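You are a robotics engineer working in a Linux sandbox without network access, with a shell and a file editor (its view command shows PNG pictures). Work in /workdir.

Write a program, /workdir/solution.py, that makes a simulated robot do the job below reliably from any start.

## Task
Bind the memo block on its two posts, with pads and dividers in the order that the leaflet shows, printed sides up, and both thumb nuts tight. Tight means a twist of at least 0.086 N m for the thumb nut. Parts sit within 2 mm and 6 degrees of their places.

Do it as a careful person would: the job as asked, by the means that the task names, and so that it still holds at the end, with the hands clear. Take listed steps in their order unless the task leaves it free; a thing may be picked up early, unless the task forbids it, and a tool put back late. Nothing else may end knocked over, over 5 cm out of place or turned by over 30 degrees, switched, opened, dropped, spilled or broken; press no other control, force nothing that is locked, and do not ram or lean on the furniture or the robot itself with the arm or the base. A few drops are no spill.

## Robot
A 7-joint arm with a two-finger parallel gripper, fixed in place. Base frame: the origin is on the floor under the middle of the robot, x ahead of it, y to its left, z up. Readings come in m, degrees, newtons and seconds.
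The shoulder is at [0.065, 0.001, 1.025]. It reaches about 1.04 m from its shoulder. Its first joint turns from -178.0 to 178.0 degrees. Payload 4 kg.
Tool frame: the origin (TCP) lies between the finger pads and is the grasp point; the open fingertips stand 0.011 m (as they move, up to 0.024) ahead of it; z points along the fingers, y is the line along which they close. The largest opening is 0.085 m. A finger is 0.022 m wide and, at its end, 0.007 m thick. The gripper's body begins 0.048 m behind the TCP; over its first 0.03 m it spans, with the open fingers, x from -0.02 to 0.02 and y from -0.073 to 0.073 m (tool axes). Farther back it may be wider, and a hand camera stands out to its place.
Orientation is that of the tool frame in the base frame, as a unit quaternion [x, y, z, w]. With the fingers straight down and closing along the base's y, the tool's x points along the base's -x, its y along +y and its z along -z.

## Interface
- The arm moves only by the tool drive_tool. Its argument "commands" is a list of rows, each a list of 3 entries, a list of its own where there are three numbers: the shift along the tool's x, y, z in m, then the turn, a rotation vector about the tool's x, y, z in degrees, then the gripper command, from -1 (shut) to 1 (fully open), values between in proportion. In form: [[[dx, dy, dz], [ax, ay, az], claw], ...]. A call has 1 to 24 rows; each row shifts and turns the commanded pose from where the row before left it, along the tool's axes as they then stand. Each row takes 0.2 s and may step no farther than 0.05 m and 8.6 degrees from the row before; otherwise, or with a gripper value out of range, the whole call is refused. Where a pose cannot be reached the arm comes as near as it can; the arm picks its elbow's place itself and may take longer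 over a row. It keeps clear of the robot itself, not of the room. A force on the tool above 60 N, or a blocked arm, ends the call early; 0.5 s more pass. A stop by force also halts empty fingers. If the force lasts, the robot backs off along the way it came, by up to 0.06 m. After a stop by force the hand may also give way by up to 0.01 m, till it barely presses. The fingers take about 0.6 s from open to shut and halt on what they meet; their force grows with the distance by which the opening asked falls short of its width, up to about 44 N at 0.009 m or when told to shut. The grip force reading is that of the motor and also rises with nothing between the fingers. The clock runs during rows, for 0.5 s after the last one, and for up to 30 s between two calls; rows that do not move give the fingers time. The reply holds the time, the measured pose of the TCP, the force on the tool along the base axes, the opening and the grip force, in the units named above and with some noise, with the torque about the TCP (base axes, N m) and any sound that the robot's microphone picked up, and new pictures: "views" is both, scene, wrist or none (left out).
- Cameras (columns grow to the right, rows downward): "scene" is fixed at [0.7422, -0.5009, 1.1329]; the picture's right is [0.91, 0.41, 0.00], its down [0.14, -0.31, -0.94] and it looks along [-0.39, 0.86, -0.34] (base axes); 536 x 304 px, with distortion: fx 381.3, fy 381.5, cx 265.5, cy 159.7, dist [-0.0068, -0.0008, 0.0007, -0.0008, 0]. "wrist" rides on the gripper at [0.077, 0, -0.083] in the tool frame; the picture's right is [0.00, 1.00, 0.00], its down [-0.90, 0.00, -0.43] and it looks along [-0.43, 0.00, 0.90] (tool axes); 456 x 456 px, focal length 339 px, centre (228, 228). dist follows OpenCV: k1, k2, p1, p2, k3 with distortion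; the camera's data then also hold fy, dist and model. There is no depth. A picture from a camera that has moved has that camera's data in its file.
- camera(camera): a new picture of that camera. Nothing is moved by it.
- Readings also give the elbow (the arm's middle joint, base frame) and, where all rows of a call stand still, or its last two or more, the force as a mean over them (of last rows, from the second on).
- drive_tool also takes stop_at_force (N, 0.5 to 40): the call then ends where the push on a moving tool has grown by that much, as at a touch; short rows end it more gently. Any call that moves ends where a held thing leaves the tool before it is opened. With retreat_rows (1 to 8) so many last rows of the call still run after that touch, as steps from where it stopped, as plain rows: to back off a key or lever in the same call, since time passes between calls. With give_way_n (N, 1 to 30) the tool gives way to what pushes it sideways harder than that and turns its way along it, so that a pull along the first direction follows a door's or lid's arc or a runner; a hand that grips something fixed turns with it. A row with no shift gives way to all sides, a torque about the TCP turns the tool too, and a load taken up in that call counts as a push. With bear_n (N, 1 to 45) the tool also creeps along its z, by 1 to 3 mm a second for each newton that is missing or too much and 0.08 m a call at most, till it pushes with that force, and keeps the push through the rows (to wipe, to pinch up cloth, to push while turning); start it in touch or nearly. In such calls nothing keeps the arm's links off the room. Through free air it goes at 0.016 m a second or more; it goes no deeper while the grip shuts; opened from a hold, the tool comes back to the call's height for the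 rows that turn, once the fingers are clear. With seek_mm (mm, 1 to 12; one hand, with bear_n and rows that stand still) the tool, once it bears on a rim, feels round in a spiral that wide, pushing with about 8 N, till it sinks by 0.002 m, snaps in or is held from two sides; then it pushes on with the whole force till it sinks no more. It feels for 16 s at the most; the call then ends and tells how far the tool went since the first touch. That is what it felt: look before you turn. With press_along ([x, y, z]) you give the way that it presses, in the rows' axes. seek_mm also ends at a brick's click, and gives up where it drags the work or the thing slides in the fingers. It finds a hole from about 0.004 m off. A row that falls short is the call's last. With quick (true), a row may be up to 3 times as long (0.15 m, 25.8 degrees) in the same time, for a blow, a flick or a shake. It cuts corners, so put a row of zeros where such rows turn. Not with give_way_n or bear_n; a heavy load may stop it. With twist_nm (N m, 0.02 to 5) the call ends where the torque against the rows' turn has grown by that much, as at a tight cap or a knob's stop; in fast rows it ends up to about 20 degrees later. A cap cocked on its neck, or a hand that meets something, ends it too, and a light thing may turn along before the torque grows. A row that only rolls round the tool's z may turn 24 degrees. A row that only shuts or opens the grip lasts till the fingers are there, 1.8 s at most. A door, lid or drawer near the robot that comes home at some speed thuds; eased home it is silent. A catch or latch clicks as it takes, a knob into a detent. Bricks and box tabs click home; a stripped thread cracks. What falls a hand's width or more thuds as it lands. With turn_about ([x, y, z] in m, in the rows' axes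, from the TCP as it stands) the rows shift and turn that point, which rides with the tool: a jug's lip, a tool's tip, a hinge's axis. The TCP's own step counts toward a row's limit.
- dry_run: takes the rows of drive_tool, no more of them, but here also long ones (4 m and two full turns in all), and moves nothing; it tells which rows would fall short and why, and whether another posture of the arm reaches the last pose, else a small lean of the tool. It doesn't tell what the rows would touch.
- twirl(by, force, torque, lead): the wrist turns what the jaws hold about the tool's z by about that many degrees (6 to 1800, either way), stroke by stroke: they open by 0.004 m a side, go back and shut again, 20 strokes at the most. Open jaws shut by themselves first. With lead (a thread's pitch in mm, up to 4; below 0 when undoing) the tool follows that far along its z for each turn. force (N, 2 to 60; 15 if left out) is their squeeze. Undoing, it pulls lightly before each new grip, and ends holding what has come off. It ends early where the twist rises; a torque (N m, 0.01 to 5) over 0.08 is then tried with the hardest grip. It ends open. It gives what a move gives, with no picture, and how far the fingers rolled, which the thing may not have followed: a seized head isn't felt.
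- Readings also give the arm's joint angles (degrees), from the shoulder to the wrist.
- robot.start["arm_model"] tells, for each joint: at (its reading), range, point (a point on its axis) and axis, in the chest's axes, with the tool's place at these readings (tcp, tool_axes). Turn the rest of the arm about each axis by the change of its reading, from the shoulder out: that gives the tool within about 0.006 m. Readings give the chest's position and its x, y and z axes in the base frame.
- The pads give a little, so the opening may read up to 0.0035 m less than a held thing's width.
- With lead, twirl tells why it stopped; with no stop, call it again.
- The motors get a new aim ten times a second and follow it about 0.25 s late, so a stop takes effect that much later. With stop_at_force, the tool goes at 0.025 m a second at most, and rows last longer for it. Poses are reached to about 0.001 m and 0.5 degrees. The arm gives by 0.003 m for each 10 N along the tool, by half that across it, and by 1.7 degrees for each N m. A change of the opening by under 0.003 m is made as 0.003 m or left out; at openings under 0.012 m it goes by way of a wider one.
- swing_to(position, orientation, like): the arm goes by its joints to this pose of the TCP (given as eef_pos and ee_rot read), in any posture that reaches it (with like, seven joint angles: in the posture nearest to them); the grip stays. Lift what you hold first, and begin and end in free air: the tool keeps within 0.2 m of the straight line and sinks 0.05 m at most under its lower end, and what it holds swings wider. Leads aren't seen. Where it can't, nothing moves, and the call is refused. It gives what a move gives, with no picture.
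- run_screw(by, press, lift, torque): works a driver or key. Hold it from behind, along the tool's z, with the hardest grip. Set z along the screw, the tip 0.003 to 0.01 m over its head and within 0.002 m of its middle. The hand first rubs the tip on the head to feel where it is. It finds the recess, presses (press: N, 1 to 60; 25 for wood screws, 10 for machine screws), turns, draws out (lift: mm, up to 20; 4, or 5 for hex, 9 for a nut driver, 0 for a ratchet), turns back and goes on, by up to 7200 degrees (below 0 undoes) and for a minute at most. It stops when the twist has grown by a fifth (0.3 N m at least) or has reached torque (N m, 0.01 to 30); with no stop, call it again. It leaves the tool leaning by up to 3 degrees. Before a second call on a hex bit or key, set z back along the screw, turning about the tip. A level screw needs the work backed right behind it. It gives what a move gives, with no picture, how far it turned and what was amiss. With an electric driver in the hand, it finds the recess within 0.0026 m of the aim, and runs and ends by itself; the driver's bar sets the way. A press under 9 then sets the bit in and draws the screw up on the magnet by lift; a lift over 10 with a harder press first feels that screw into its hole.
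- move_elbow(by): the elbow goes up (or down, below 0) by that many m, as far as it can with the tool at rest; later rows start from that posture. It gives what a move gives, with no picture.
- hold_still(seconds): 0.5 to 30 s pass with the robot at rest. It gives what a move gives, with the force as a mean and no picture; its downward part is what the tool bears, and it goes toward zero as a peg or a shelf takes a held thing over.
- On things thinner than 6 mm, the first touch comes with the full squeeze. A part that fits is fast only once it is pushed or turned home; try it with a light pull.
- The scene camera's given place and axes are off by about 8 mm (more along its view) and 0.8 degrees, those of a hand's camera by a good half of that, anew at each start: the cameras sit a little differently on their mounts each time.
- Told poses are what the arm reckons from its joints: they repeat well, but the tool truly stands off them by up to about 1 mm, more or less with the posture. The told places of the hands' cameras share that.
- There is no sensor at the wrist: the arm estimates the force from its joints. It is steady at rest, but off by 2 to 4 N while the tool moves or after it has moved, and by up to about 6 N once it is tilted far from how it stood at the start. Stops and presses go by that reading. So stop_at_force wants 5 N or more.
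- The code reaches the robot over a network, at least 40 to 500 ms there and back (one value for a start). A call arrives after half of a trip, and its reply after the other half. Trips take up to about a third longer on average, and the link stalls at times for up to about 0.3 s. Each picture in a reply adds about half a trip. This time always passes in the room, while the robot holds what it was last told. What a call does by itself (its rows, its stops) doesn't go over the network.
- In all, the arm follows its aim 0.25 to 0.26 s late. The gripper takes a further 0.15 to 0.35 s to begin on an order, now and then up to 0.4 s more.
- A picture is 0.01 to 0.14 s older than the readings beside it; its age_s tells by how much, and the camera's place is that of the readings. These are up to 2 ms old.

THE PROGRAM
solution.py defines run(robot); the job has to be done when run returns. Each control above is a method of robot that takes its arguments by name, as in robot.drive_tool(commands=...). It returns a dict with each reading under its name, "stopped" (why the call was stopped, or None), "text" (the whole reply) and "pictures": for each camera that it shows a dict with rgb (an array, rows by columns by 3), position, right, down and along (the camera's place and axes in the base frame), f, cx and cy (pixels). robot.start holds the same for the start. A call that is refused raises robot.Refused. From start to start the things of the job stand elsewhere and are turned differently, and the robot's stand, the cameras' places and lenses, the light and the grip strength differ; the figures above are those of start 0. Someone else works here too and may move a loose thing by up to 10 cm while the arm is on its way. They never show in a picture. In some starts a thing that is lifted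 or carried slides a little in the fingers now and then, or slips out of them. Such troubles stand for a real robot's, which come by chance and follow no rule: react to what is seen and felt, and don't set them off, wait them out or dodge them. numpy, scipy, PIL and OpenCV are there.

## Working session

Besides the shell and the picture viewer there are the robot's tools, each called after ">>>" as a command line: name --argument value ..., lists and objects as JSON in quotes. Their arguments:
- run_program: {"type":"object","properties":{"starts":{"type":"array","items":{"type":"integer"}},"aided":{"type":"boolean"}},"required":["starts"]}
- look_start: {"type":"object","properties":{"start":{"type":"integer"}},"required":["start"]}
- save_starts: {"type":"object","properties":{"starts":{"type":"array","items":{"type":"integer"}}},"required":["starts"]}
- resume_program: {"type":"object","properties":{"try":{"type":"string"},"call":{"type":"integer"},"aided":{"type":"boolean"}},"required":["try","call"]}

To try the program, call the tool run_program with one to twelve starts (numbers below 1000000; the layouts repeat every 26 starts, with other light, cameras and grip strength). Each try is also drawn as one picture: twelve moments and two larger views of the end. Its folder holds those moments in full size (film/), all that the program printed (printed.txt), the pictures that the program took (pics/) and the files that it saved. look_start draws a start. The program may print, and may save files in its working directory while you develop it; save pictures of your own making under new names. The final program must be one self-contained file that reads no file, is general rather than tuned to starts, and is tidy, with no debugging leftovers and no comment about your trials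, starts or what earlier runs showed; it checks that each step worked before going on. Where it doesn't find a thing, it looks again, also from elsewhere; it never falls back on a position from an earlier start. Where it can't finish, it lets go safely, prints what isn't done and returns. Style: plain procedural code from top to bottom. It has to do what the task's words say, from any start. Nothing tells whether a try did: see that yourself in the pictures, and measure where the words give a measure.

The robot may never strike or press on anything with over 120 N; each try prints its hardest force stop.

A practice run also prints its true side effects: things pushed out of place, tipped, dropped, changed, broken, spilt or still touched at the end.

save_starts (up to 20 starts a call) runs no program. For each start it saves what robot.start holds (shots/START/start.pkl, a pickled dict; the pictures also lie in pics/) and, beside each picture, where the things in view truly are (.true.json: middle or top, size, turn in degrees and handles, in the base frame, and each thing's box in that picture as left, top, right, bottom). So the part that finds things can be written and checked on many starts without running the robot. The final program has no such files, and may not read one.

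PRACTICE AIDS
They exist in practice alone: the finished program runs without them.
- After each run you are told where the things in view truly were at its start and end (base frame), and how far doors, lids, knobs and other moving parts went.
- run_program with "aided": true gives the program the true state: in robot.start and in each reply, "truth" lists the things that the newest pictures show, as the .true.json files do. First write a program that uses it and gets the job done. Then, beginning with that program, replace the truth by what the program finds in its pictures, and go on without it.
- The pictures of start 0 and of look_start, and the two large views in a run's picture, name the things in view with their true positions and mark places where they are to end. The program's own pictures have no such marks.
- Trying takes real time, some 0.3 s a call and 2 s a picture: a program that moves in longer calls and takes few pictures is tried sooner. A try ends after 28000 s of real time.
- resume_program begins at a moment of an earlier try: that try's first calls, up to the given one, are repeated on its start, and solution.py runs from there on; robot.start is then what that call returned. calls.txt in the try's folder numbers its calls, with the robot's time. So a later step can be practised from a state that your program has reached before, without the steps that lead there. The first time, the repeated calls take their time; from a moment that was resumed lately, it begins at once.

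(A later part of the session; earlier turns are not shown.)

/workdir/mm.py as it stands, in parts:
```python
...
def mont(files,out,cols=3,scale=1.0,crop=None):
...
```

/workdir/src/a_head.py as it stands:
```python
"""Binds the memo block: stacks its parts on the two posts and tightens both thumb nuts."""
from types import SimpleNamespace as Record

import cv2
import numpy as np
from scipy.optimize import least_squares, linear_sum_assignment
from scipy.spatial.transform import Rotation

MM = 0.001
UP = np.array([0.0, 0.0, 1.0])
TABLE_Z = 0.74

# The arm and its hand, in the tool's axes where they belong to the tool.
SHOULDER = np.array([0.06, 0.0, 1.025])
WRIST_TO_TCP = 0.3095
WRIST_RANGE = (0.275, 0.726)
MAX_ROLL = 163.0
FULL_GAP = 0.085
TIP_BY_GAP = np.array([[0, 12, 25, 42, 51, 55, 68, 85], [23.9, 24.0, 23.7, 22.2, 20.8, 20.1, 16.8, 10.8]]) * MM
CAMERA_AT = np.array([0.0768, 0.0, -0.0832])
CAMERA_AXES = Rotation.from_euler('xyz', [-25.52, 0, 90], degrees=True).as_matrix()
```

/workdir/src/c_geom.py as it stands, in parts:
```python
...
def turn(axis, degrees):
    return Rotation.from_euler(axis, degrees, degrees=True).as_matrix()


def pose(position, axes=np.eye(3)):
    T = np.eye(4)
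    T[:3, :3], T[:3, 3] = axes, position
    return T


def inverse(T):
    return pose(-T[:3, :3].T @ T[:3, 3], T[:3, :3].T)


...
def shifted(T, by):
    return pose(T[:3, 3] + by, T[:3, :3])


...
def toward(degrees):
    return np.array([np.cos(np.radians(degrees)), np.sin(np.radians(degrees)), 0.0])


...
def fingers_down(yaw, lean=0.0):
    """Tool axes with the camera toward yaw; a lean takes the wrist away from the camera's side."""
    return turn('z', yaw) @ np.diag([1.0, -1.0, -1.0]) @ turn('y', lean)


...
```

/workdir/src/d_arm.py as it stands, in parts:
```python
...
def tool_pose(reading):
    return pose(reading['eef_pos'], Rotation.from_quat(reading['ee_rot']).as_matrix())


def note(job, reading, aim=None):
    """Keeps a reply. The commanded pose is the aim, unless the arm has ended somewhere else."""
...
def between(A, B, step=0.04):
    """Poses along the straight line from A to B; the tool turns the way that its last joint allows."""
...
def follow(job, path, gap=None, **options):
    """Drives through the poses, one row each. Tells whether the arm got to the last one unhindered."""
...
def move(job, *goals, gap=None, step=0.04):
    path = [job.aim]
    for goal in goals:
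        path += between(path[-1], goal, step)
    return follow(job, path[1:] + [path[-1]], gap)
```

```bash
cd /workdir; head -29 runs/008_start12/printed.txt | cut -c1-125; cp runs/008_start12/out.pkl data/mech12.pkl; python3 - <<'E'
import pickle,mm,cv2
d=pickle.load(open('data/mech12.pkl','rb'))
print([(i,s['tag']) for i,s in enumerate(d)])
ims=[d[i]['pic']['rgb'][:,:,::-1] for i in (0,1,2,4,10,11,12,14,15,16,17,18)]
mm.mont(ims,'tmp/m.png',4,0.9)
E
```

```text
pre 6.5 [0.4586, 0.5366, 0.7739] off [-0.5  0.3  1.1] F [-2.1, 1.5, -0.1] gap 0.0603 0.0 
touch 8.8 [0.4591, 0.537, 0.7586] off [0.1 0.  0. ] F [-2.6, -0.7, 1.8] gap 0.0603 0.0 stopped in row 7: the force on the too
grip 10.1 [0.4586, 0.5379, 0.7604] off [-0.2 -1.  -1.8] F [-2.5, 1.0, 2.5] gap 0.0519 18.9 
lift 11.3 [0.4584, 0.5366, 0.8381] off [-0.7  0.3  0.5] F [-0.7, 0.5, -1.2] gap 0.0519 18.6 
side 16.1 [0.6046, 0.4691, 0.8795] off [0. 0. 0.] F [-1.9, -0.1, -0.3] gap 0.0519 19.3 
hover 18.7 [0.5552, 0.4171, 0.8327] off [ 0.3  0.1 -1. ] F [-0.8, -1.3, -1.0] gap 0.0519 18.8 
hover2 20.1 [0.5553, 0.4169, 0.8325] off [ 0.1 -0.1 -0.8] F [-0.9, -1.5, -0.9] gap 0.0519 18.9 
down 21.9 [0.5558, 0.417, 0.8268] off [-0.3  0.2  0. ] F [-1.2, 1.1, -0.4] gap 0.0519 19.1 stopped in row 4: the force on the
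open 23.8 [0.5558, 0.4167, 0.8271] off [-0.4 -0.  -0.3] F [-1.8, 0.2, -0.6] gap 0.06 0.0 
pre 36.7 [0.3694, 0.6471, 0.7719] off [ 0.3  1.7 -0.2] F [-2.1, -1.0, -0.2] gap 0.0641 0.0 
grip 37.9 [0.3694, 0.6471, 0.7724] off [ 0.3  1.7 -0.7] F [-1.3, -1.2, 0.4] gap 0.0484 0.5 
lift 39.4 [0.3696, 0.6471, 0.8527] off [ 0.4  1.5 -1. ] F [-2.0, -1.1, -1.0] gap 0.0481 0.0 
side 41.8 [0.5448, 0.4978, 0.8811] off [ 0.4  0.4 -1.4] F [-0.9, -0.6, -0.1] gap 0.0481 0.0 
hover 44.0 [0.5443, 0.4226, 0.8308] off [ 0.5 -0.7 -1.1] F [-1.8, -1.2, 0.1] gap 0.0481 0.0 
hover2 45.2 [0.5445, 0.4227, 0.8309] off [ 0.7 -0.9 -1.2] F [-1.7, -1.1, 0.2] gap 0.0481 0.1 
down 49.5 [0.5443, 0.4223, 0.7915] off [ 0.7 -0.4  0. ] F [-1.8, -1.5, 1.9] gap 0.0481 0.0 stopped in row 16: the force on th
open 51.1 [0.5444, 0.4224, 0.7915] off [ 0.7 -0.5  0. ] F [-1.3, -0.8, 0.3] gap 0.06 0.0 
pre 60.2 [0.6894, 0.0917, 0.7742] off [ 0.5 -0.1  0.8] F [-0.1, -0.8, 0.2] gap 0.0255 0.0 
grip 61.5 [0.6893, 0.0917, 0.7744] off [0.4 0.  0.6] F [0.0, -0.7, 0.2] gap 0.0139 17.4 
lift 62.8 [0.6895, 0.0927, 0.8552] off [-0.1 -0.8 -0.2] F [-1.3, -0.6, -0.7] gap 0.0139 17.8 
side 66.9 [0.5639, 0.5093, 0.8803] off [0. 0. 0.] F [-2.1, 0.1, 0.3] gap 0.0139 17.7 
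hover 69.3 [0.5625, 0.4321, 0.8335] off [ 0.3  0.2 -0.5] F [-1.3, -1.2, -2.2] gap 0.0139 17.3 
hover2 70.6 [0.5625, 0.4321, 0.8332] off [ 0.3  0.2 -0.2] F [-1.2, -1.1, -2.3] gap 0.0139 17.3 
down 73.4 [0.5628, 0.4326, 0.8158] off [ 0.4 -0.3  0. ] F [-0.8, 0.3, -0.6] gap 0.0139 17.4 stopped in row 9: the force on th
open 74.9 [0.5628, 0.4326, 0.8158] off [ 0.4 -0.3  0. ] F [-1.3, -0.1, -0.1] gap 0.0241 0.0 
pre 83.8 [0.4919, 0.2671, 0.7669] off [-0.  -0.1 -0.1] F [-2.1, -0.9, 0.4] gap 0.0365 0.1 
grip 85.4 [0.4917, 0.267, 0.7668] off [-0.3 -0.1  0. ] F [-1.9, -1.0, 0.3] gap 0.022 18.5 
lift 86.9 [0.492, 0.2664, 0.8674] off [-0.3  0.5 -0.6] F [-1.1, 0.5, -0.4] gap 0.022 18.1 
hover 89.3 [0.5945, 0.4175, 0.8375] off [-0.7 -0.2  0.3] F [-2.2, -0.1, -1.3] gap 0.022 18.2 
[(0, 'held'), (1, 'side'), (2, 'hover'), (3, 'down'), (4, 'after'), (5, 'held'), (6, 'side'), (7, 'hover'), (8, 'down'), (9, 'after'), (10, 'held'), (11, 'side'), (12, 'hover'), (13, 'down'), (14, 'after'), (15, 'prenut'), (16, 'held'), (17, 'on'), (18, 'nut'), (19, 'dragged')]
```

View /workdir/tmp/m.png

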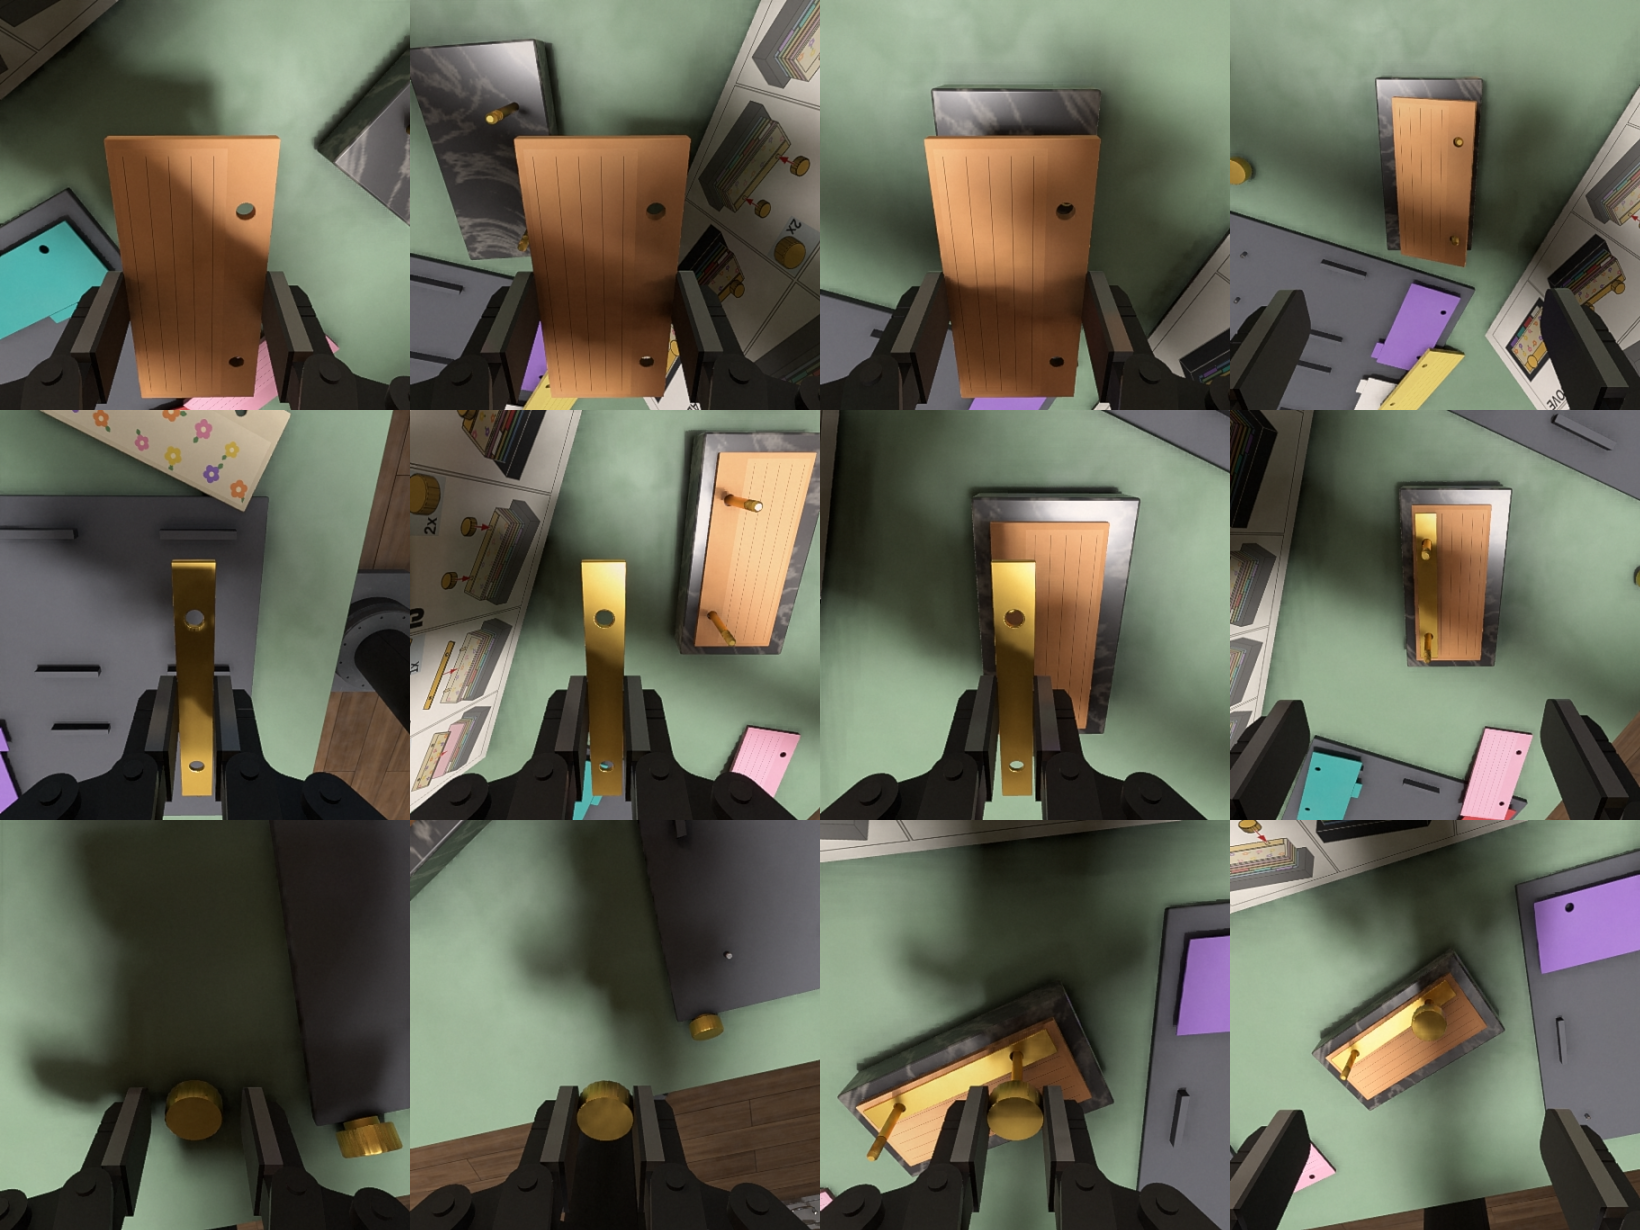

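```bash
cd /workdir; cat > src/t_mech2.py <<'E'
def run(robot):
    job=Record(robot=robot,gap=FULL_GAP); note(job,robot.start)
    def st(tag,r,G):
        T=tool_pose(r)
        print(tag,r['clock'],np.round((T-G)[:3,3]*1000,1),np.round(Rotation.from_matrix(T[:3,:3]@G[:3,:3].T).as_rotvec(degrees=True),2))
    A=pose([0.2,0.55,0.9],fingers_down(60)); B=pose([0.65,0.1,0.9],fingers_down(60)); C=pose([0.65,0.1,0.9],fingers_down(-90,10))
    cur=job.aim
    for n,G in zip('ABABCAB',(A,B,A,B,C,A,B)):
        path=between(cur,G); rows=[]
        for T in path:
            step=inverse(cur)@T; cur=T
            rows.append([step[:3, 3].tolist(), Rotation.from_matrix(step[:3, :3]).as_rotvec(degrees=True).tolist(), 1])
        r=robot.drive_tool(commands=rows,views='none'); st(n,r,G)
        r=robot.drive_tool(commands=[[[0,0,0],[0,0,0],1]]*2,views='none'); st('  z',r,G)
        r=robot.hold_still(seconds=3); st('  h',r,G)
E
cat src/a_head.py src/c_geom.py src/d_arm.py src/t_mech2.py > solution.py;  python3 - <<'E'
import pickle,mm,cv2
d=pickle.load(open('data/mech12.pkl','rb'))
ims=[d[i]['pic']['rgb'][:,:,::-1] for i in (5,3)]
mm.mont(ims,'tmp/m.png',2,1)
E
```

```text
(no output)
```

>>> run_program --starts '[12]'

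```text
start 12: the program ran to its end; ended at 64 s after 21 calls; force stops 0; side effects: none; picture: runs/009_start12/film.png
truly, at the start (base frame, m): memo block base middle [0.555, 0.416, 0.773], turned -24.0 degrees; blue paper pad middle [0.345, 0.845, 0.742], turned 110.0 degrees; purple tab divider middle [0.711, 0.326, 0.754], turned -45.0 degrees; green paper pad middle [0.089, 0.676, 0.752], turned 160.0 degrees; teal tab divider middle [0.376, 0.636, 0.754], turned -49.0 degrees; yellow paper pad middle [0.793, 0.296, 0.754], turned 123.0 degrees; red tab divider middle [0.238, 0.515, 0.754], turned -49.0 degrees; orange paper pad middle [0.459, 0.537, 0.742], turned -168.0 degrees; white tab divider middle [0.816, 0.22, 0.754], turned -46.0 degrees; pink paper pad middle [0.328, 0.459, 0.751], turned 145.0 degrees; floral memo cover middle [0.778, 0.028, 0.745], turned -160.0 degrees; brass binding strip middle [0.689, 0.092, 0.754], turned -45.0 degrees; thumb nut middle [0.515, 0.202, 0.75], turned 30.0 degrees; thumb nut middle [0.492, 0.267, 0.746], turned 98.0 degrees; cover board middle [0.701, 0.21, 0.746], turned -45.0 degrees
truly, at the end (base frame, m): memo block base middle [0.555, 0.416, 0.773], turned -24.0 degrees; blue paper pad middle [0.345, 0.845, 0.742], turned 110.0 degrees; purple tab divider middle [0.711, 0.326, 0.754], turned -45.0 degrees; green paper pad middle [0.089, 0.676, 0.752], turned 160.0 degrees; teal tab divider middle [0.376, 0.636, 0.754], turned -49.0 degrees; yellow paper pad middle [0.793, 0.296, 0.754], turned 123.0 degrees; red tab divider middle [0.238, 0.515, 0.754], turned -49.0 degrees; orange paper pad middle [0.459, 0.537, 0.742], turned -168.0 degrees; white tab divider middle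 [0.816, 0.22, 0.754], turned -46.0 degrees; pink paper pad middle [0.328, 0.459, 0.751], turned 145.0 degrees; floral memo cover middle [0.778, 0.028, 0.745], turned -160.0 degrees; brass binding strip middle [0.689, 0.092, 0.754], turned -45.0 degrees; thumb nut middle [0.515, 0.202, 0.75], turned 30.0 degrees; thumb nut middle [0.492, 0.267, 0.746], turned 98.0 degrees; cover board middle [0.701, 0.21, 0.746], turned -45.0 degrees; end wall middle [0.991, -0.037, 0.783], turned -45.0 degrees
A 3.6 [-0.8  0.2 -0.7] [-0.41  0.03 -0.25]
  z 4.8 [-0.7 -0.6 -0.5] [-0.21  0.14  0.  ]
  h 8.4 [-0.7 -0.6 -0.5] [-0.21  0.14  0.  ]
B 12.4 [ 0.1 -0.5  0.3] [-0.02  0.26  0.1 ]
  z 13.5 [-0.3 -0.2  0.6] [-0.16  0.04  0.1 ]
  h 17.2 [-0.3 -0.2  0.5] [-0.16  0.04  0.1 ]
A 21.8 [ 0.2 -0.6 -0.5] [-0.16  0.04  0.1 ]
  z 23.7 [ 0.1 -0.6 -0.6] [-0.16  0.04  0.1 ]
  h 27.4 [ 0.1 -0.6 -0.6] [-0.16  0.04  0.1 ]
B 31.3 [-0.1  0.  -0.6] [-0.02  0.26  0.1 ]
  z 32.4 [-0.5  0.3 -0.3] [-0.21  0.14  0.1 ]
  h 36.1 [-0.5  0.3 -0.3] [-0.21  0.14  0.1 ]
C 40.9 [-0.5  0.3 -0.3] [-0.14 -0.06  0.25]
  z 42.0 [-0.6  0.1 -0.4] [-0.14 -0.06  0.25]
  h 45.8 [-0.6  0.1 -0.4] [-0.14 -0.06  0.25]
A 50.4 [-1.  -0.3 -1.3] [-0.45 -0.13  0.26]
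  z 51.5 [-0.9 -0.5 -1. ] [-0.3  -0.17  0.  ]
  h 55.2 [-0.8 -0.5 -1.1] [-0.3  -0.17  0.  ]
B 59.1 [-0.4 -0.4 -0.8] [-0.06  0.1   0.1 ]
  z 60.2 [-0.7  0.1 -0.1] [-0.24 -0.27  0.1 ]
  h 63.9 [-0.7  0.1 -0.2] [-0.24 -0.27  0.1 ]
```

View /workdir/tmp/m.png

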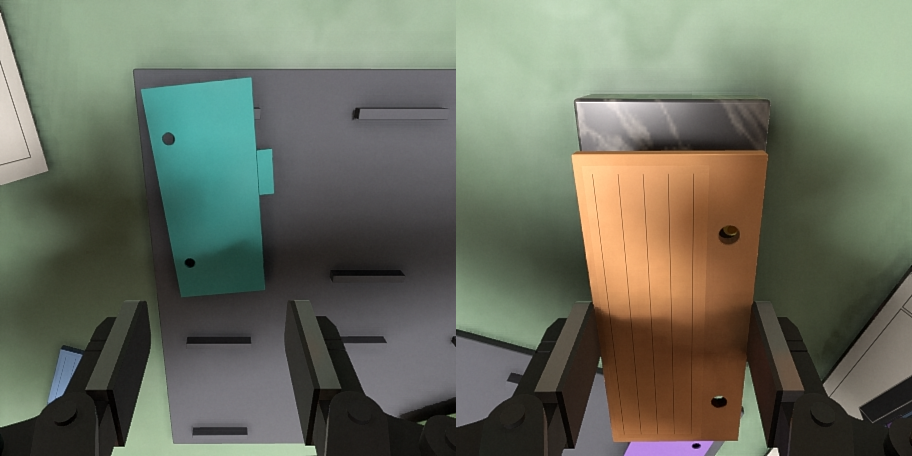

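```bash
cd /workdir; cat > src/t_mech3.py <<'E'
import pickle,time
def run(robot):
    job=Record(robot=robot,gap=FULL_GAP); note(job,robot.start)
    out=[]
    def st(tag):
        r=job.reading; off=inverse(job.aim)@job.tool
        print(tag,r['clock'],r['eef_pos'],'off',np.round(off[:3,3]*1000,1),'F',r['contact_force'],'gap',r['finger_gap'],r['grip_force'],(r['stopped'] or '')[:40],r.get('sound',''))
    def shot(tag):
        r=robot.camera(camera='wrist'); out.append(dict(tag=tag,pic=r['pictures']['wrist'],tool=job.tool,gap=job.reading['finger_gap']))
        return r
    def touch(d,f=5,v=None):
        v=job.aim[:3,2] if v is None else v
        n=int(np.ceil(d/0.003))
        return not follow(job,[shifted(job.aim,v*d*k/n) for k in range(1,n+1)],stop_at_force=f)
    def grip(g): follow(job,[job.aim],g)
    def lift(h): move(job,shifted(job.aim,UP*h))
    for (x,y,yaw,u,depth,gaps) in ((0.376,0.636,-49,-0.013,0.004,(0.056,0.048)),(0.376,0.636,-49,-0.018,0.007,(0.048,0.04)),(0.711,0.326,-45,-0.01,0.007,(0.048,))):
        c=np.array([x,y,0.755+0.0207-depth])+toward(yaw+90)*0.004+toward(yaw)*u
        G=pose(c,fingers_down(yaw))
        move(job,shifted(G,UP*0.1),gap=0.064); move(job,shifted(G,UP*0.01)); touch(0.01); st('pre'); shot('pre')
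        for g in gaps: grip(g); st('grip')
        shot('grip')
        lift(0.01); st('lift'); shot('lift'); lift(-0.01); grip(0.064); lift(0.1)
    pickle.dump(out,open('out.pkl','wb'))
E
cat src/a_head.py src/c_geom.py src/d_arm.py src/t_mech3.py > solution.py
```

```text
(no output)
```

>>> run_program --starts '[12]'

```text
start 12: the program ran to its end; ended at 47 s after 36 calls; force stops 0; side effects: none; picture: runs/010_start12/film.png
truly, at the start (base frame, m): memo block base middle [0.555, 0.416, 0.773], turned -24.0 degrees; blue paper pad middle [0.345, 0.845, 0.742], turned 110.0 degrees; purple tab divider middle [0.711, 0.326, 0.754], turned -45.0 degrees; green paper pad middle [0.089, 0.676, 0.752], turned 160.0 degrees; teal tab divider middle [0.376, 0.636, 0.754], turned -49.0 degrees; yellow paper pad middle [0.793, 0.296, 0.754], turned 123.0 degrees; red tab divider middle [0.238, 0.515, 0.754], turned -49.0 degrees; orange paper pad middle [0.459, 0.537, 0.742], turned -168.0 degrees; white tab divider middle [0.816, 0.22, 0.754], turned -46.0 degrees; pink paper pad middle [0.328, 0.459, 0.751], turned 145.0 degrees; floral memo cover middle [0.778, 0.028, 0.745], turned -160.0 degrees; brass binding strip middle [0.689, 0.092, 0.754], turned -45.0 degrees; thumb nut middle [0.515, 0.202, 0.75], turned 30.0 degrees; thumb nut middle [0.492, 0.267, 0.746], turned 98.0 degrees; cover board middle [0.701, 0.21, 0.746], turned -45.0 degrees
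truly, at the end (base frame, m): memo block base middle [0.555, 0.416, 0.773], turned -24.0 degrees; blue paper pad middle [0.345, 0.845, 0.742], turned 110.0 degrees; purple tab divider middle [0.711, 0.325, 0.754], turned -45.0 degrees; green paper pad middle [0.089, 0.676, 0.752], turned 160.0 degrees; teal tab divider middle [0.376, 0.635, 0.754], turned -49.0 degrees; yellow paper pad middle [0.803, 0.303, 0.751], turned 134.0 degrees; red tab divider middle [0.238, 0.515, 0.754], turned -49.0 degrees; orange paper pad middle [0.459, 0.537, 0.742], turned -168.0 degrees; white tab divider middle [0.816, 0.22, 0.754], turned -46.0 degrees; pink paper pad middle [0.328, 0.459, 0.751], turned 145.0 degrees; floral memo cover middle [0.778, 0.028, 0.745], turned -160.0 degrees; brass binding strip middle [0.689, 0.092, 0.754], turned -45.0 degrees; thumb nut middle [0.515, 0.202, 0.75], turned 30.0 degrees; thumb nut middle [0.492, 0.267, 0.746], turned 98.0 degrees; cover board middle [0.701, 0.21, 0.746], turned -45.0 degrees; memo block leaflet middle [0.677, 0.608, 0.873], turned -45.0 degrees
pre 10.5 [0.3697, 0.6483, 0.7704] off [-0.4  0.7  1.3] F [-1.1, -1.1, 0.1] gap 0.0644 0.0  
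grip 12.0 [0.3697, 0.6484, 0.7707] off [-0.5  0.6  1. ] F [-1.2, -1.2, 0.2] gap 0.0563 0.1  
grip 13.3 [0.3698, 0.6485, 0.7705] off [-0.5  0.5  1.2] F [-1.0, -1.2, 0.2] gap 0.0519 18.9  
lift 14.7 [0.3698, 0.6484, 0.7808] off [-0.4  0.5  0.9] F [-0.4, 0.5, 1.1] gap 0.0519 18.9  
pre 23.2 [0.3666, 0.6524, 0.768] off [-0.5  0.3  0.7] F [-0.8, 0.2, 0.4] gap 0.0641 0.1  
grip 24.9 [0.3667, 0.6525, 0.7682] off [-0.6  0.2  0.5] F [-1.0, 0.1, 0.5] gap 0.0519 18.5  
grip 26.1 [0.3667, 0.6525, 0.7682] off [-0.6  0.2  0.5] F [-1.0, 0.1, 0.5] gap 0.0519 37.6  
lift 27.5 [0.3668, 0.6519, 0.777] off [-0.   0.5  1.7] F [-1.3, -0.3, 0.3] gap 0.0519 37.7  
pre 39.1 [0.7066, 0.3359, 0.7692] off [-0.1  0.1 -0.5] F [-2.5, -1.2, -0.6] gap 0.0644 0.1  
grip 40.5 [0.7069, 0.3359, 0.7697] off [ 0.1 -0.1 -1. ] F [-2.5, -1.3, -0.6] gap 0.0519 19.1  
lift 41.9 [0.7064, 0.3358, 0.7795] off [-0.2  0.3 -0.8] F [-1.6, -0.8, -0.7] gap 0.0519 19.4
```

```bash
cd /workdir; cp runs/010_start12/out.pkl data/mech12b.pkl; python3 - <<'E'
import pickle,mm,cv2
d=pickle.load(open('data/mech12b.pkl','rb'))
ims=[s['pic']['rgb'][:,:,::-1] for s in d]
mm.mont(ims,'tmp/m.png',3,0.9)
E
```

```text
(no output)
```

View /workdir/tmp/m.png

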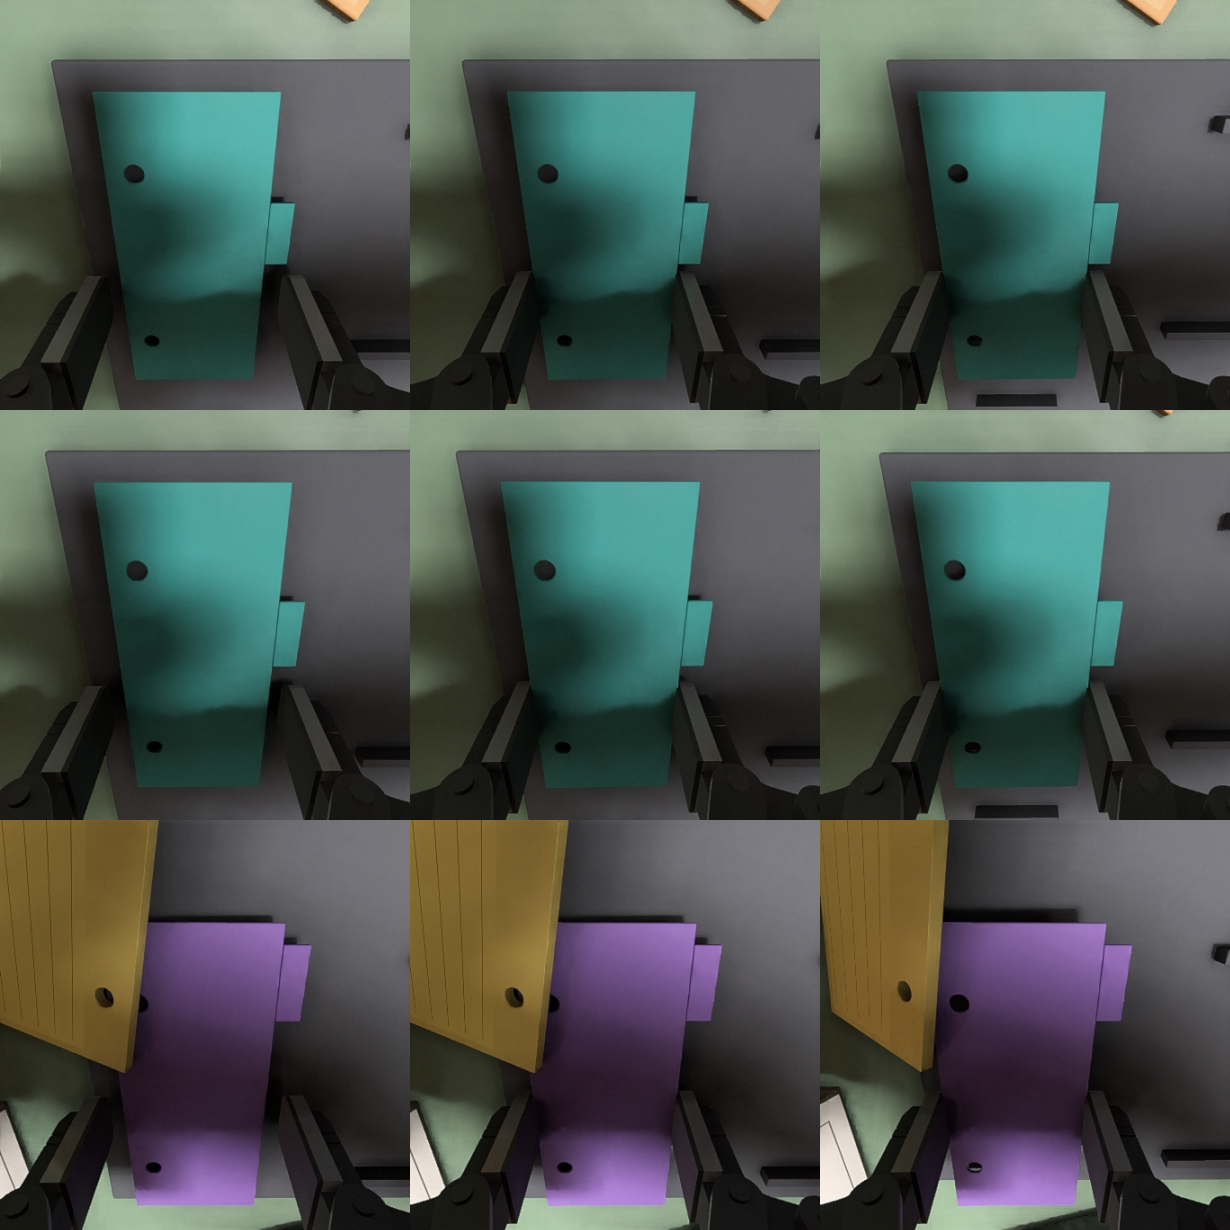

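```bash
cd /workdir; python3 - <<'E'
s=open('src/t_mech3.py').read()
i=s.index('    for (x,y,yaw,u')
s=s[:i]+'''    x,y,yaw,u=0.376,0.636,-49,-0.016
    for depth in (0.0035,0.003,0.0025,0.002,0.0015,0.001):
        c=np.array([x,y,0.755+0.0207-depth])+toward(yaw+90)*0.004+toward(yaw)*u
        G=pose(c,fingers_down(yaw))
        move(job,shifted(G,UP*(0.1 if depth==0.0035 else 0.02)),gap=0.064); move(job,shifted(G,UP*0.01)); touch(0.01)
        grip(0.046); st('grip %.1f'%((0.755+0.0207-job.tool[2,3])*1000))
        lift(0.01); st('lift'); lift(-0.01); grip(0.064); lift(0.02)
    lift(0.1)
    # pad's own height by touch
    G=pose([0.376,0.64,0.785],fingers_down(yaw)); move(job,G,gap=0.01); touch(0.02); st('teal top'); lift(0.1)
    G=pose([0.555,0.416,0.80],fingers_down(-24))@pose([0,0.01,0]); move(job,shifted(G,UP*0.08),G); touch(0.02); st('base top'); lift(0.05)
    G=pose([0.595,0.418,0.84],fingers_down(-24)); move(job,G,gap=0); touch(0.02); st('post top'); lift(0.05)
    G=pose([0.48,0.33,0.775],fingers_down(-24)); move(job,shifted(G,UP*0.1),G,gap=0.01); touch(0.02); st('table'); lift(0.1)
    G=pose([0.70,0.17,0.78],fingers_down(-24)); move(job,shifted(G,UP*0.1),G,gap=0.01); touch(0.02); st('board'); lift(0.1)
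'''
open('src/t_mech4.py','w').write(s)
E
cat src/a_head.py src/c_geom.py src/d_arm.py src/t_mech4.py > solution.py
```

```text
(no output)
```

>>> run_program --starts '[12]'

```text
start 12: the program ran to its end; ended at 96 s after 65 calls; force stops 0; side effects: none; picture: runs/011_start12/film.png
truly, at the start (base frame, m): memo block base middle [0.555, 0.416, 0.773], turned -24.0 degrees; blue paper pad middle [0.345, 0.845, 0.742], turned 110.0 degrees; purple tab divider middle [0.711, 0.326, 0.754], turned -45.0 degrees; green paper pad middle [0.089, 0.676, 0.752], turned 160.0 degrees; teal tab divider middle [0.376, 0.636, 0.754], turned -49.0 degrees; yellow paper pad middle [0.793, 0.296, 0.754], turned 123.0 degrees; red tab divider middle [0.238, 0.515, 0.754], turned -49.0 degrees; orange paper pad middle [0.459, 0.537, 0.742], turned -168.0 degrees; white tab divider middle [0.816, 0.22, 0.754], turned -46.0 degrees; pink paper pad middle [0.328, 0.459, 0.751], turned 145.0 degrees; floral memo cover middle [0.778, 0.028, 0.745], turned -160.0 degrees; brass binding strip middle [0.689, 0.092, 0.754], turned -45.0 degrees; thumb nut middle [0.515, 0.202, 0.75], turned 30.0 degrees; thumb nut middle [0.492, 0.267, 0.746], turned 98.0 degrees; cover board middle [0.701, 0.21, 0.746], turned -45.0 degrees
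truly, at the end (base frame, m): memo block base middle [0.555, 0.416, 0.773], turned -24.0 degrees; blue paper pad middle [0.345, 0.845, 0.742], turned 110.0 degrees; purple tab divider middle [0.711, 0.326, 0.754], turned -45.0 degrees; green paper pad middle [0.089, 0.676, 0.752], turned 160.0 degrees; teal tab divider middle [0.385, 0.643, 0.754], turned -49.0 degrees; yellow paper pad middle [0.793, 0.296, 0.754], turned 124.0 degrees; red tab divider middle [0.237, 0.514, 0.754], turned -49.0 degrees; orange paper pad middle [0.459, 0.537, 0.742], turned -168.0 degrees; white tab divider middle [0.816, 0.219, 0.754], turned -46.0 degrees; pink paper pad middle [0.327, 0.459, 0.751], turned 145.0 degrees; floral memo cover middle [0.778, 0.028, 0.745], turned -160.0 degrees; brass binding strip middle [0.689, 0.092, 0.754], turned -45.0 degrees; thumb nut middle [0.515, 0.202, 0.75], turned 30.0 degrees; thumb nut middle [0.492, 0.267, 0.746], turned 98.0 degrees; cover board middle [0.701, 0.21, 0.746], turned -45.0 degrees; end wall middle [0.991, -0.037, 0.783], turned -45.0 degrees
grip 3.7 12.5 [0.3679, 0.6509, 0.772] off [-0.6  0.3  0.2] F [-0.4, -1.2, 0.1] gap 0.0519 22.8  
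lift 13.6 [0.368, 0.6504, 0.7814] off [-0.1  0.6  0.8] F [-1.8, -0.5, -0.6] gap 0.0519 23.5  
grip 4.0 23.0 [0.3677, 0.6503, 0.7717] off [-0.2  0.9  1. ] F [-0.5, 0.0, -1.0] gap 0.0519 23.4  
lift 24.1 [0.3679, 0.6506, 0.7823] off [-0.3  0.5  0.4] F [-1.9, 0.3, -0.7] gap 0.0519 23.3  
grip 2.7 32.6 [0.3684, 0.6511, 0.773] off [-0.4 -0.2  0.2] F [-2.1, 0.5, 0.3] gap 0.0464 1.0  
lift 33.7 [0.3677, 0.6501, 0.782] off [-0.1  1.   1.2] F [-1.5, 0.6, 0.9] gap 0.0461 0.1  
grip 1.9 42.2 [0.3683, 0.6502, 0.7738] off [ 0.2  0.5 -0.1] F [-1.1, -0.4, 1.6] gap 0.0464 0.2  
lift 43.4 [0.3677, 0.6507, 0.7833] off [-0.5  0.6  0.4] F [-0.7, -0.9, -0.1] gap 0.0464 0.1  
grip 1.6 52.0 [0.3681, 0.6504, 0.7741] off [-0.1  0.5  0.1] F [-1.7, 0.2, 1.4] gap 0.0464 0.8  
lift 53.0 [0.3676, 0.6502, 0.7835] off [-0.2  1.   0.7] F [-1.9, 0.2, -0.3] gap 0.0464 0.0  
grip 1.4 61.5 [0.3683, 0.6505, 0.7743] off [0.  0.3 0.4] F [0.0, -0.6, 0.3] gap 0.0467 0.6  
lift 62.6 [0.368, 0.65, 0.7837] off [0.2 0.9 1. ] F [-1.1, -0.7, 0.1] gap 0.0464 0.1  
teal top 71.3 [0.3761, 0.639, 0.7785] off [0.8 0.6 0. ] F [-0.5, -1.4, 1.3] gap 0.0104 0.0 stopped in row 5: the force on the tool  
base top 78.1 [0.5501, 0.4058, 0.7901] off [-0.3  1.3  0. ] F [-1.9, -0.8, 0.3] gap 0.0104 0.1 stopped in row 6: the force on the tool  
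post top 82.5 [0.594, 0.4169, 0.83] off [-0.5  1.4  0. ] F [-1.9, -1.7, -0.4] gap 0.0 31.0 stopped in row 6: the force on the tool  
table 88.2 [0.4784, 0.3288, 0.7641] off [-1.   1.7  0. ] F [-1.5, -2.2, 0.9] gap 0.0099 0.1 stopped in row 6: the force on the tool  
board 94.0 [0.698, 0.1678, 0.777] off [-0.4 -0.2  0. ] F [-2.6, 0.4, -0.1] gap 0.0099 0.0 stopped in row 4: the force on the tool
```

```bash
cd /workdir; python3 - <<'E'
s=open('src/t_mech3.py').read()
i=s.index('    for (x,y,yaw,u')
s=s[:i]+'''    x,y,yaw,u=0.376,0.636,-49,-0.018
    c=np.array([x,y,0.755+0.0207-0.005])+toward(yaw+90)*0.004+toward(yaw)*u
    G=pose(c,fingers_down(yaw))
    move(job,shifted(G,UP*0.1),gap=0.064); move(job,shifted(G,UP*0.01)); touch(0.01)
    grip(0.046); st('grip'); lift(0.08)
    c=np.array([0.435,0.35,0.765]); G=pose(c,fingers_down(-49))
    move(job,shifted(G,UP*0.08),G); touch(0.01); grip(0.06); st('put'); lift(0.02)
    for k,(lean,g,back) in enumerate(((0,0.06,0),(0,0.06,0.001),(0,0.06,0.002),(0,0.066,0.002),(0,0.058,-0.001),(20,0.06,0),(20,0.06,0.0015),(35,0.06,0))):
        R=fingers_down(-49,lean)
        G=pose(c*[1,1,0]+UP*(0.74+0.006)-R[:,2]*0.019+R[:,0]*0.011*(lean>0),R)
        move(job,shifted(G,UP*0.02),G,gap=g); touch(0.012,5,-UP); st('touch %s'%((lean,g,back),))
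        if back: lift(back)
        grip(0.046); st('  grip'); lift(0.01); st('  lift'); shot('l'); lift(-0.009); grip(0.06); lift(0.02)
    lift(0.1)
    pickle.dump(out,open('out.pkl','wb'))
'''
open('src/t_mech4.py','w').write(s)
E
cat src/a_head.py src/c_geom.py src/d_arm.py src/t_mech4.py > solution.py
```

```text
(no output)
```

>>> run_program --starts '[12]'

```text
start 12: the program ran to its end; ended at 111 s after 80 calls; force stops 0; side effects: none; picture: runs/012_start12/film.png
truly, at the start (base frame, m): memo block base middle [0.555, 0.416, 0.773], turned -24.0 degrees; blue paper pad middle [0.345, 0.845, 0.742], turned 110.0 degrees; purple tab divider middle [0.711, 0.326, 0.754], turned -45.0 degrees; green paper pad middle [0.089, 0.676, 0.752], turned 160.0 degrees; teal tab divider middle [0.376, 0.636, 0.754], turned -49.0 degrees; yellow paper pad middle [0.793, 0.296, 0.754], turned 123.0 degrees; red tab divider middle [0.238, 0.515, 0.754], turned -49.0 degrees; orange paper pad middle [0.459, 0.537, 0.742], turned -168.0 degrees; white tab divider middle [0.816, 0.22, 0.754], turned -46.0 degrees; pink paper pad middle [0.328, 0.459, 0.751], turned 145.0 degrees; floral memo cover middle [0.778, 0.028, 0.745], turned -160.0 degrees; brass binding strip middle [0.689, 0.092, 0.754], turned -45.0 degrees; thumb nut middle [0.515, 0.202, 0.75], turned 30.0 degrees; thumb nut middle [0.492, 0.267, 0.746], turned 98.0 degrees; cover board middle [0.701, 0.21, 0.746], turned -45.0 degrees
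truly, at the end (base frame, m): memo block base middle [0.555, 0.416, 0.773], turned -24.0 degrees; blue paper pad middle [0.345, 0.845, 0.742], turned 110.0 degrees; purple tab divider middle [0.711, 0.326, 0.754], turned -45.0 degrees; green paper pad middle [0.089, 0.676, 0.752], turned 160.0 degrees; teal tab divider middle [0.445, 0.332, 0.741], turned -49.0 degrees; yellow paper pad middle [0.793, 0.296, 0.754], turned 123.0 degrees; red tab divider middle [0.238, 0.515, 0.754], turned -49.0 degrees; orange paper pad middle [0.459, 0.537, 0.742], turned -168.0 degrees; white tab divider middle [0.816, 0.22, 0.754], turned -46.0 degrees; pink paper pad middle [0.328, 0.459, 0.751], turned 145.0 degrees; floral memo cover middle [0.778, 0.028, 0.745], turned -160.0 degrees; brass binding strip middle [0.689, 0.092, 0.754], turned -45.0 degrees; thumb nut middle [0.515, 0.202, 0.75], turned 30.0 degrees; thumb nut middle [0.492, 0.267, 0.746], turned 98.0 degrees; cover board middle [0.701, 0.21, 0.746], turned -45.0 degrees; memo block leaflet middle [0.677, 0.608, 0.873], turned -45.0 degrees
.5 [0.4364, 0.3503, 0.7625] off [0. 0. 0.] F [-1.9, -1.8, 5.8] gap 0.0464 2.4  
  lift 26.6 [0.4353, 0.3495, 0.7682] off [0. 0. 0.] F [-0.2, -0.2, -2.2] gap 0.0461 0.0  
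touch (0, 0.06, 0.001) 33.7 [0.435, 0.3498, 0.7587] off [0.2 0.1 0. ] F [-2.0, 0.9, 0.6] gap 0.06 0.1 stopped in row 4: the force on the tool  
  grip 36.2 [0.4361, 0.3507, 0.7627] off [0. 0. 0.] F [-2.1, 0.3, 4.7] gap 0.0461 0.6  
  lift 37.4 [0.4354, 0.3502, 0.7692] off [0. 0. 0.] F [-1.1, -0.5, -1.3] gap 0.0461 0.1  
touch (0, 0.06, 0.002) 44.0 [0.4362, 0.3511, 0.7589] off [-0.  -1.6  0. ] F [-1.3, -1.7, 0.9] gap 0.06 0.0 stopped in row 4: the force on the tool  
  grip 47.4 [0.4357, 0.3508, 0.7624] off [-0.1 -1.1 -1.5] F [-1.1, -1.1, 3.1] gap 0.0473 0.3  
  lift 48.5 [0.4354, 0.3502, 0.7702] off [ 0.1 -0.4  0.7] F [-0.6, -1.9, -0.9] gap 0.0455 0.0  
touch (0, 0.066, 0.002) 55.3 [0.4349, 0.35, 0.7572] off [-0.1  0.1  0. ] F [-2.1, 0.5, 2.5] gap 0.0655 0.1 stopped in row 4: the force on the tool  
  grip 62.0 [0.4359, 0.3511, 0.7626] off [0. 0. 0.] F [-2.2, -0.2, 6.0] gap 0.0455 0.1  
  lift 63.2 [0.4353, 0.3505, 0.7692] off [0. 0. 0.] F [-1.4, -0.8, -0.8] gap 0.0455 0.0  
touch (0, 0.058, -0.001) 70.3 [0.4356, 0.351, 0.7612] off [-0.4 -1.1  0. ] F [-2.9, -1.8, 8.5] gap 0.0499 4.5 stopped in row 4: the force on the tool  
  grip 74.3 [0.4367, 0.3518, 0.764] off [0. 0. 0.] F [-2.3, -1.2, 11.0] gap 0.0377 3.1  
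  lift 76.2 [0.4346, 0.35, 0.7678] off [0. 0. 0.] F [-2.1, -2.1, -1.6] gap 0.0461 0.0  
touch (20, 0.06, 0) 83.5 [0.4378, 0.3474, 0.7611] off [-0.  -0.4 -0. ] F [-2.6, -1.2, 1.5] gap 0.06 0.1 stopped in row 4: the force on the tool  
  grip 84.9 [0.438, 0.3481, 0.763] off [ 0.2 -1.  -1.9] F [-2.0, -0.2, 3.5] gap 0.0516 23.2  
  lift 86.0 [0.4378, 0.3473, 0.7715] off [ 0.2 -0.3 -0.4] F [-2.5, -1.3, -0.3] gap 0.0516 22.5  
touch (20, 0.06, 0.0015) 92.7 [0.4382, 0.3475, 0.7612] off [ 0.1 -0.8  0.1] F [-2.2, 0.1, 0.4] gap 0.0603 0.3 stopped in row 4: the force on the tool  
  grip 95.0 [0.4381, 0.3478, 0.7632] off [ 0.  -0.9 -0.5] F [-2.4, 0.7, 0.6] gap 0.0516 22.5  
  lift 96.2 [0.4376, 0.3476, 0.7723] off [-0.4 -0.4  0.3] F [-2.6, -0.3, -0.6] gap 0.0516 22.8  
touch (35, 0.06, 0) 103.0 [0.4339, 0.352, 0.7613] off [-0.3 -0.5 -0.2] F [-1.3, 0.1, 0.4] gap 0.0603 0.1 stopped in row 4: the force on the tool  
  grip 105.0 [0.4341, 0.3533, 0.763] off [0. 0. 0.] F [-1.4, 0.6, 3.0] gap 0.0516 22.2  
  lift 106.1 [0.4339, 0.3517, 0.7717] off [0.1 1.2 1.7] F [-0.8, -0.8, 0.4] gap 0.0516 22.5
```

```bash
cd /workdir; head -5 runs/012_start12/printed.txt | cut -c1-140; cp runs/012_start12/out.pkl data/mech12c.pkl; python3 - <<'E'
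import pickle,mm,cv2
d=pickle.load(open('data/mech12c.pkl','rb'))
ims=[d[i]['pic']['rgb'][:,:,::-1] for i in (0,1,2,4,5,7)]
mm.mont(ims,'tmp/m.png',3,1.3,crop=(50,150,406,456))
E
```

```text
grip 12.4 [0.3667, 0.6522, 0.7707] off [-0.3  0.4  0. ] F [-1.2, -1.3, -0.4] gap 0.0519 23.0  
put 20.2 [0.4354, 0.3498, 0.7605] off [ 0.4 -0.2  0. ] F [0.3, -0.3, 0.2] gap 0.06 0.1  
touch (0, 0.06, 0) 24.2 [0.4357, 0.3497, 0.7587] off [ 0.7 -0.3  0. ] F [-0.4, -0.7, 0.4] gap 0.06 0.0 stopped in row 4: the force on the to
  grip 25.5 [0.4364, 0.3503, 0.7625] off [0. 0. 0.] F [-1.9, -1.8, 5.8] gap 0.0464 2.4  
  lift 26.6 [0.4353, 0.3495, 0.7682] off [0. 0. 0.] F [-0.2, -0.2, -2.2] gap 0.0461 0.0  
```

View /workdir/tmp/m.png

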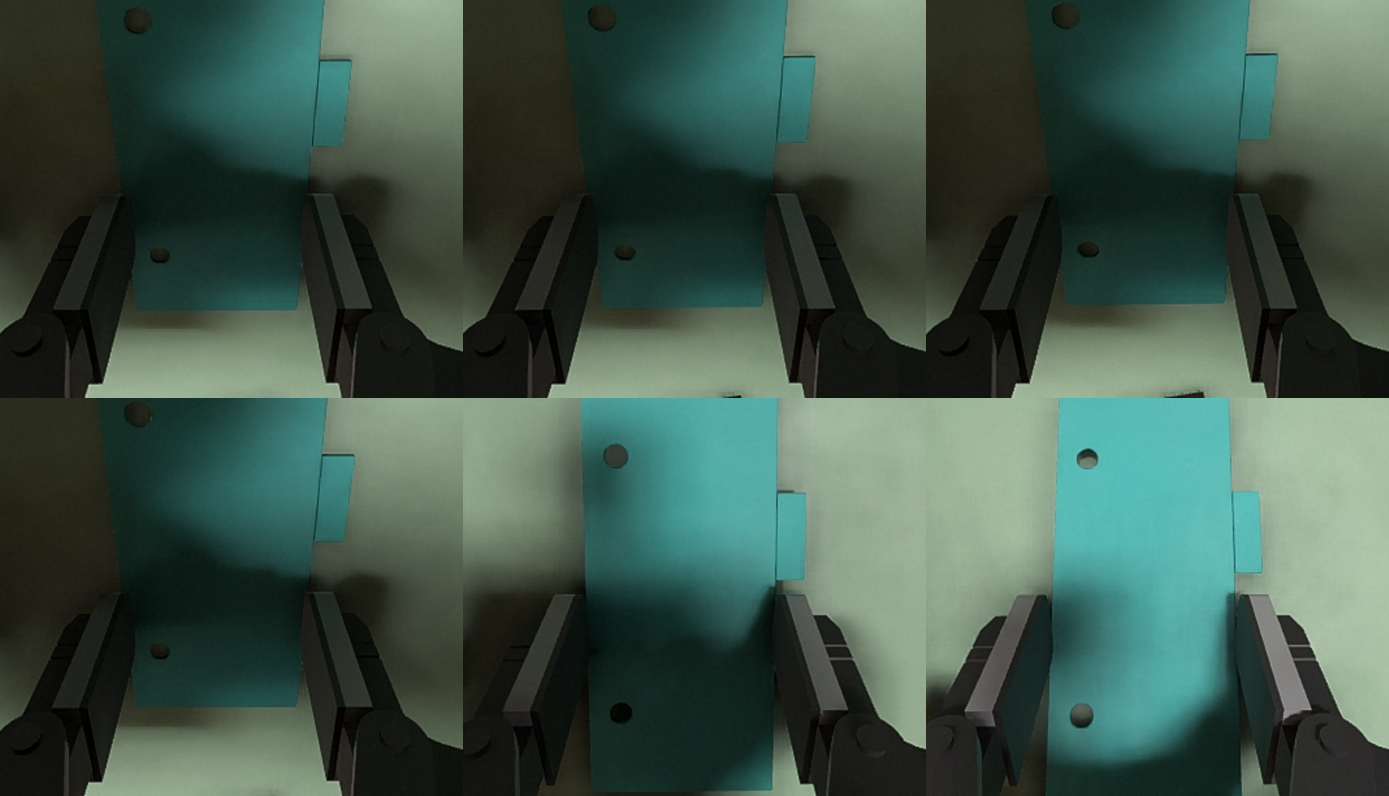

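```bash
cd /workdir; python3 - <<'E'
s=open('src/t_mech4.py').read()
i=s.index('    for k,(lean,g,back)')
s=s[:i]+'''    for k,(lean,roll,back,slow) in enumerate(((0,0,0.001,1),(4,0,0.001,0),(8,0,0.001,0),(12,0,0.001,0),(12,0,0.0,0),(12,0,0.002,0),(12,0,0.003,0),(12,1,0.001,0),(12,-1,0.001,0),(20,2,0.001,0),(20,0,0.003,0),(-12,0,0.001,0),(0,0,0.001,2))):
        R=fingers_down(-49,lean)@turn('x',roll)
        G=pose(c*[1,1,0]+UP*(0.74+0.008)-R[:,2]*0.019+R[:,0]*0.011*np.sign(lean),R)
        move(job,shifted(G,UP*0.02),G,gap=0.06); touch(0.012,5,-UP); z=job.tool[2,3]
        if back: lift(back)
        if slow==1:
            for g in (0.057,0.054,0.051,0.048): grip(g)
        elif slow==2: grip(0.0)
        else: grip(0.046)
        z1=job.tool[2,3]; lift(0.01); print((lean,roll,back,slow),z,z1,job.reading['finger_gap'],job.reading['grip_force']); lift(-0.009); grip(0.06); lift(0.02)
    lift(0.1)
'''
open('src/t_mech5.py','w').write(s)
E
cat src/a_head.py src/c_geom.py src/d_arm.py src/t_mech5.py > solution.py
```

```text
(no output)
```

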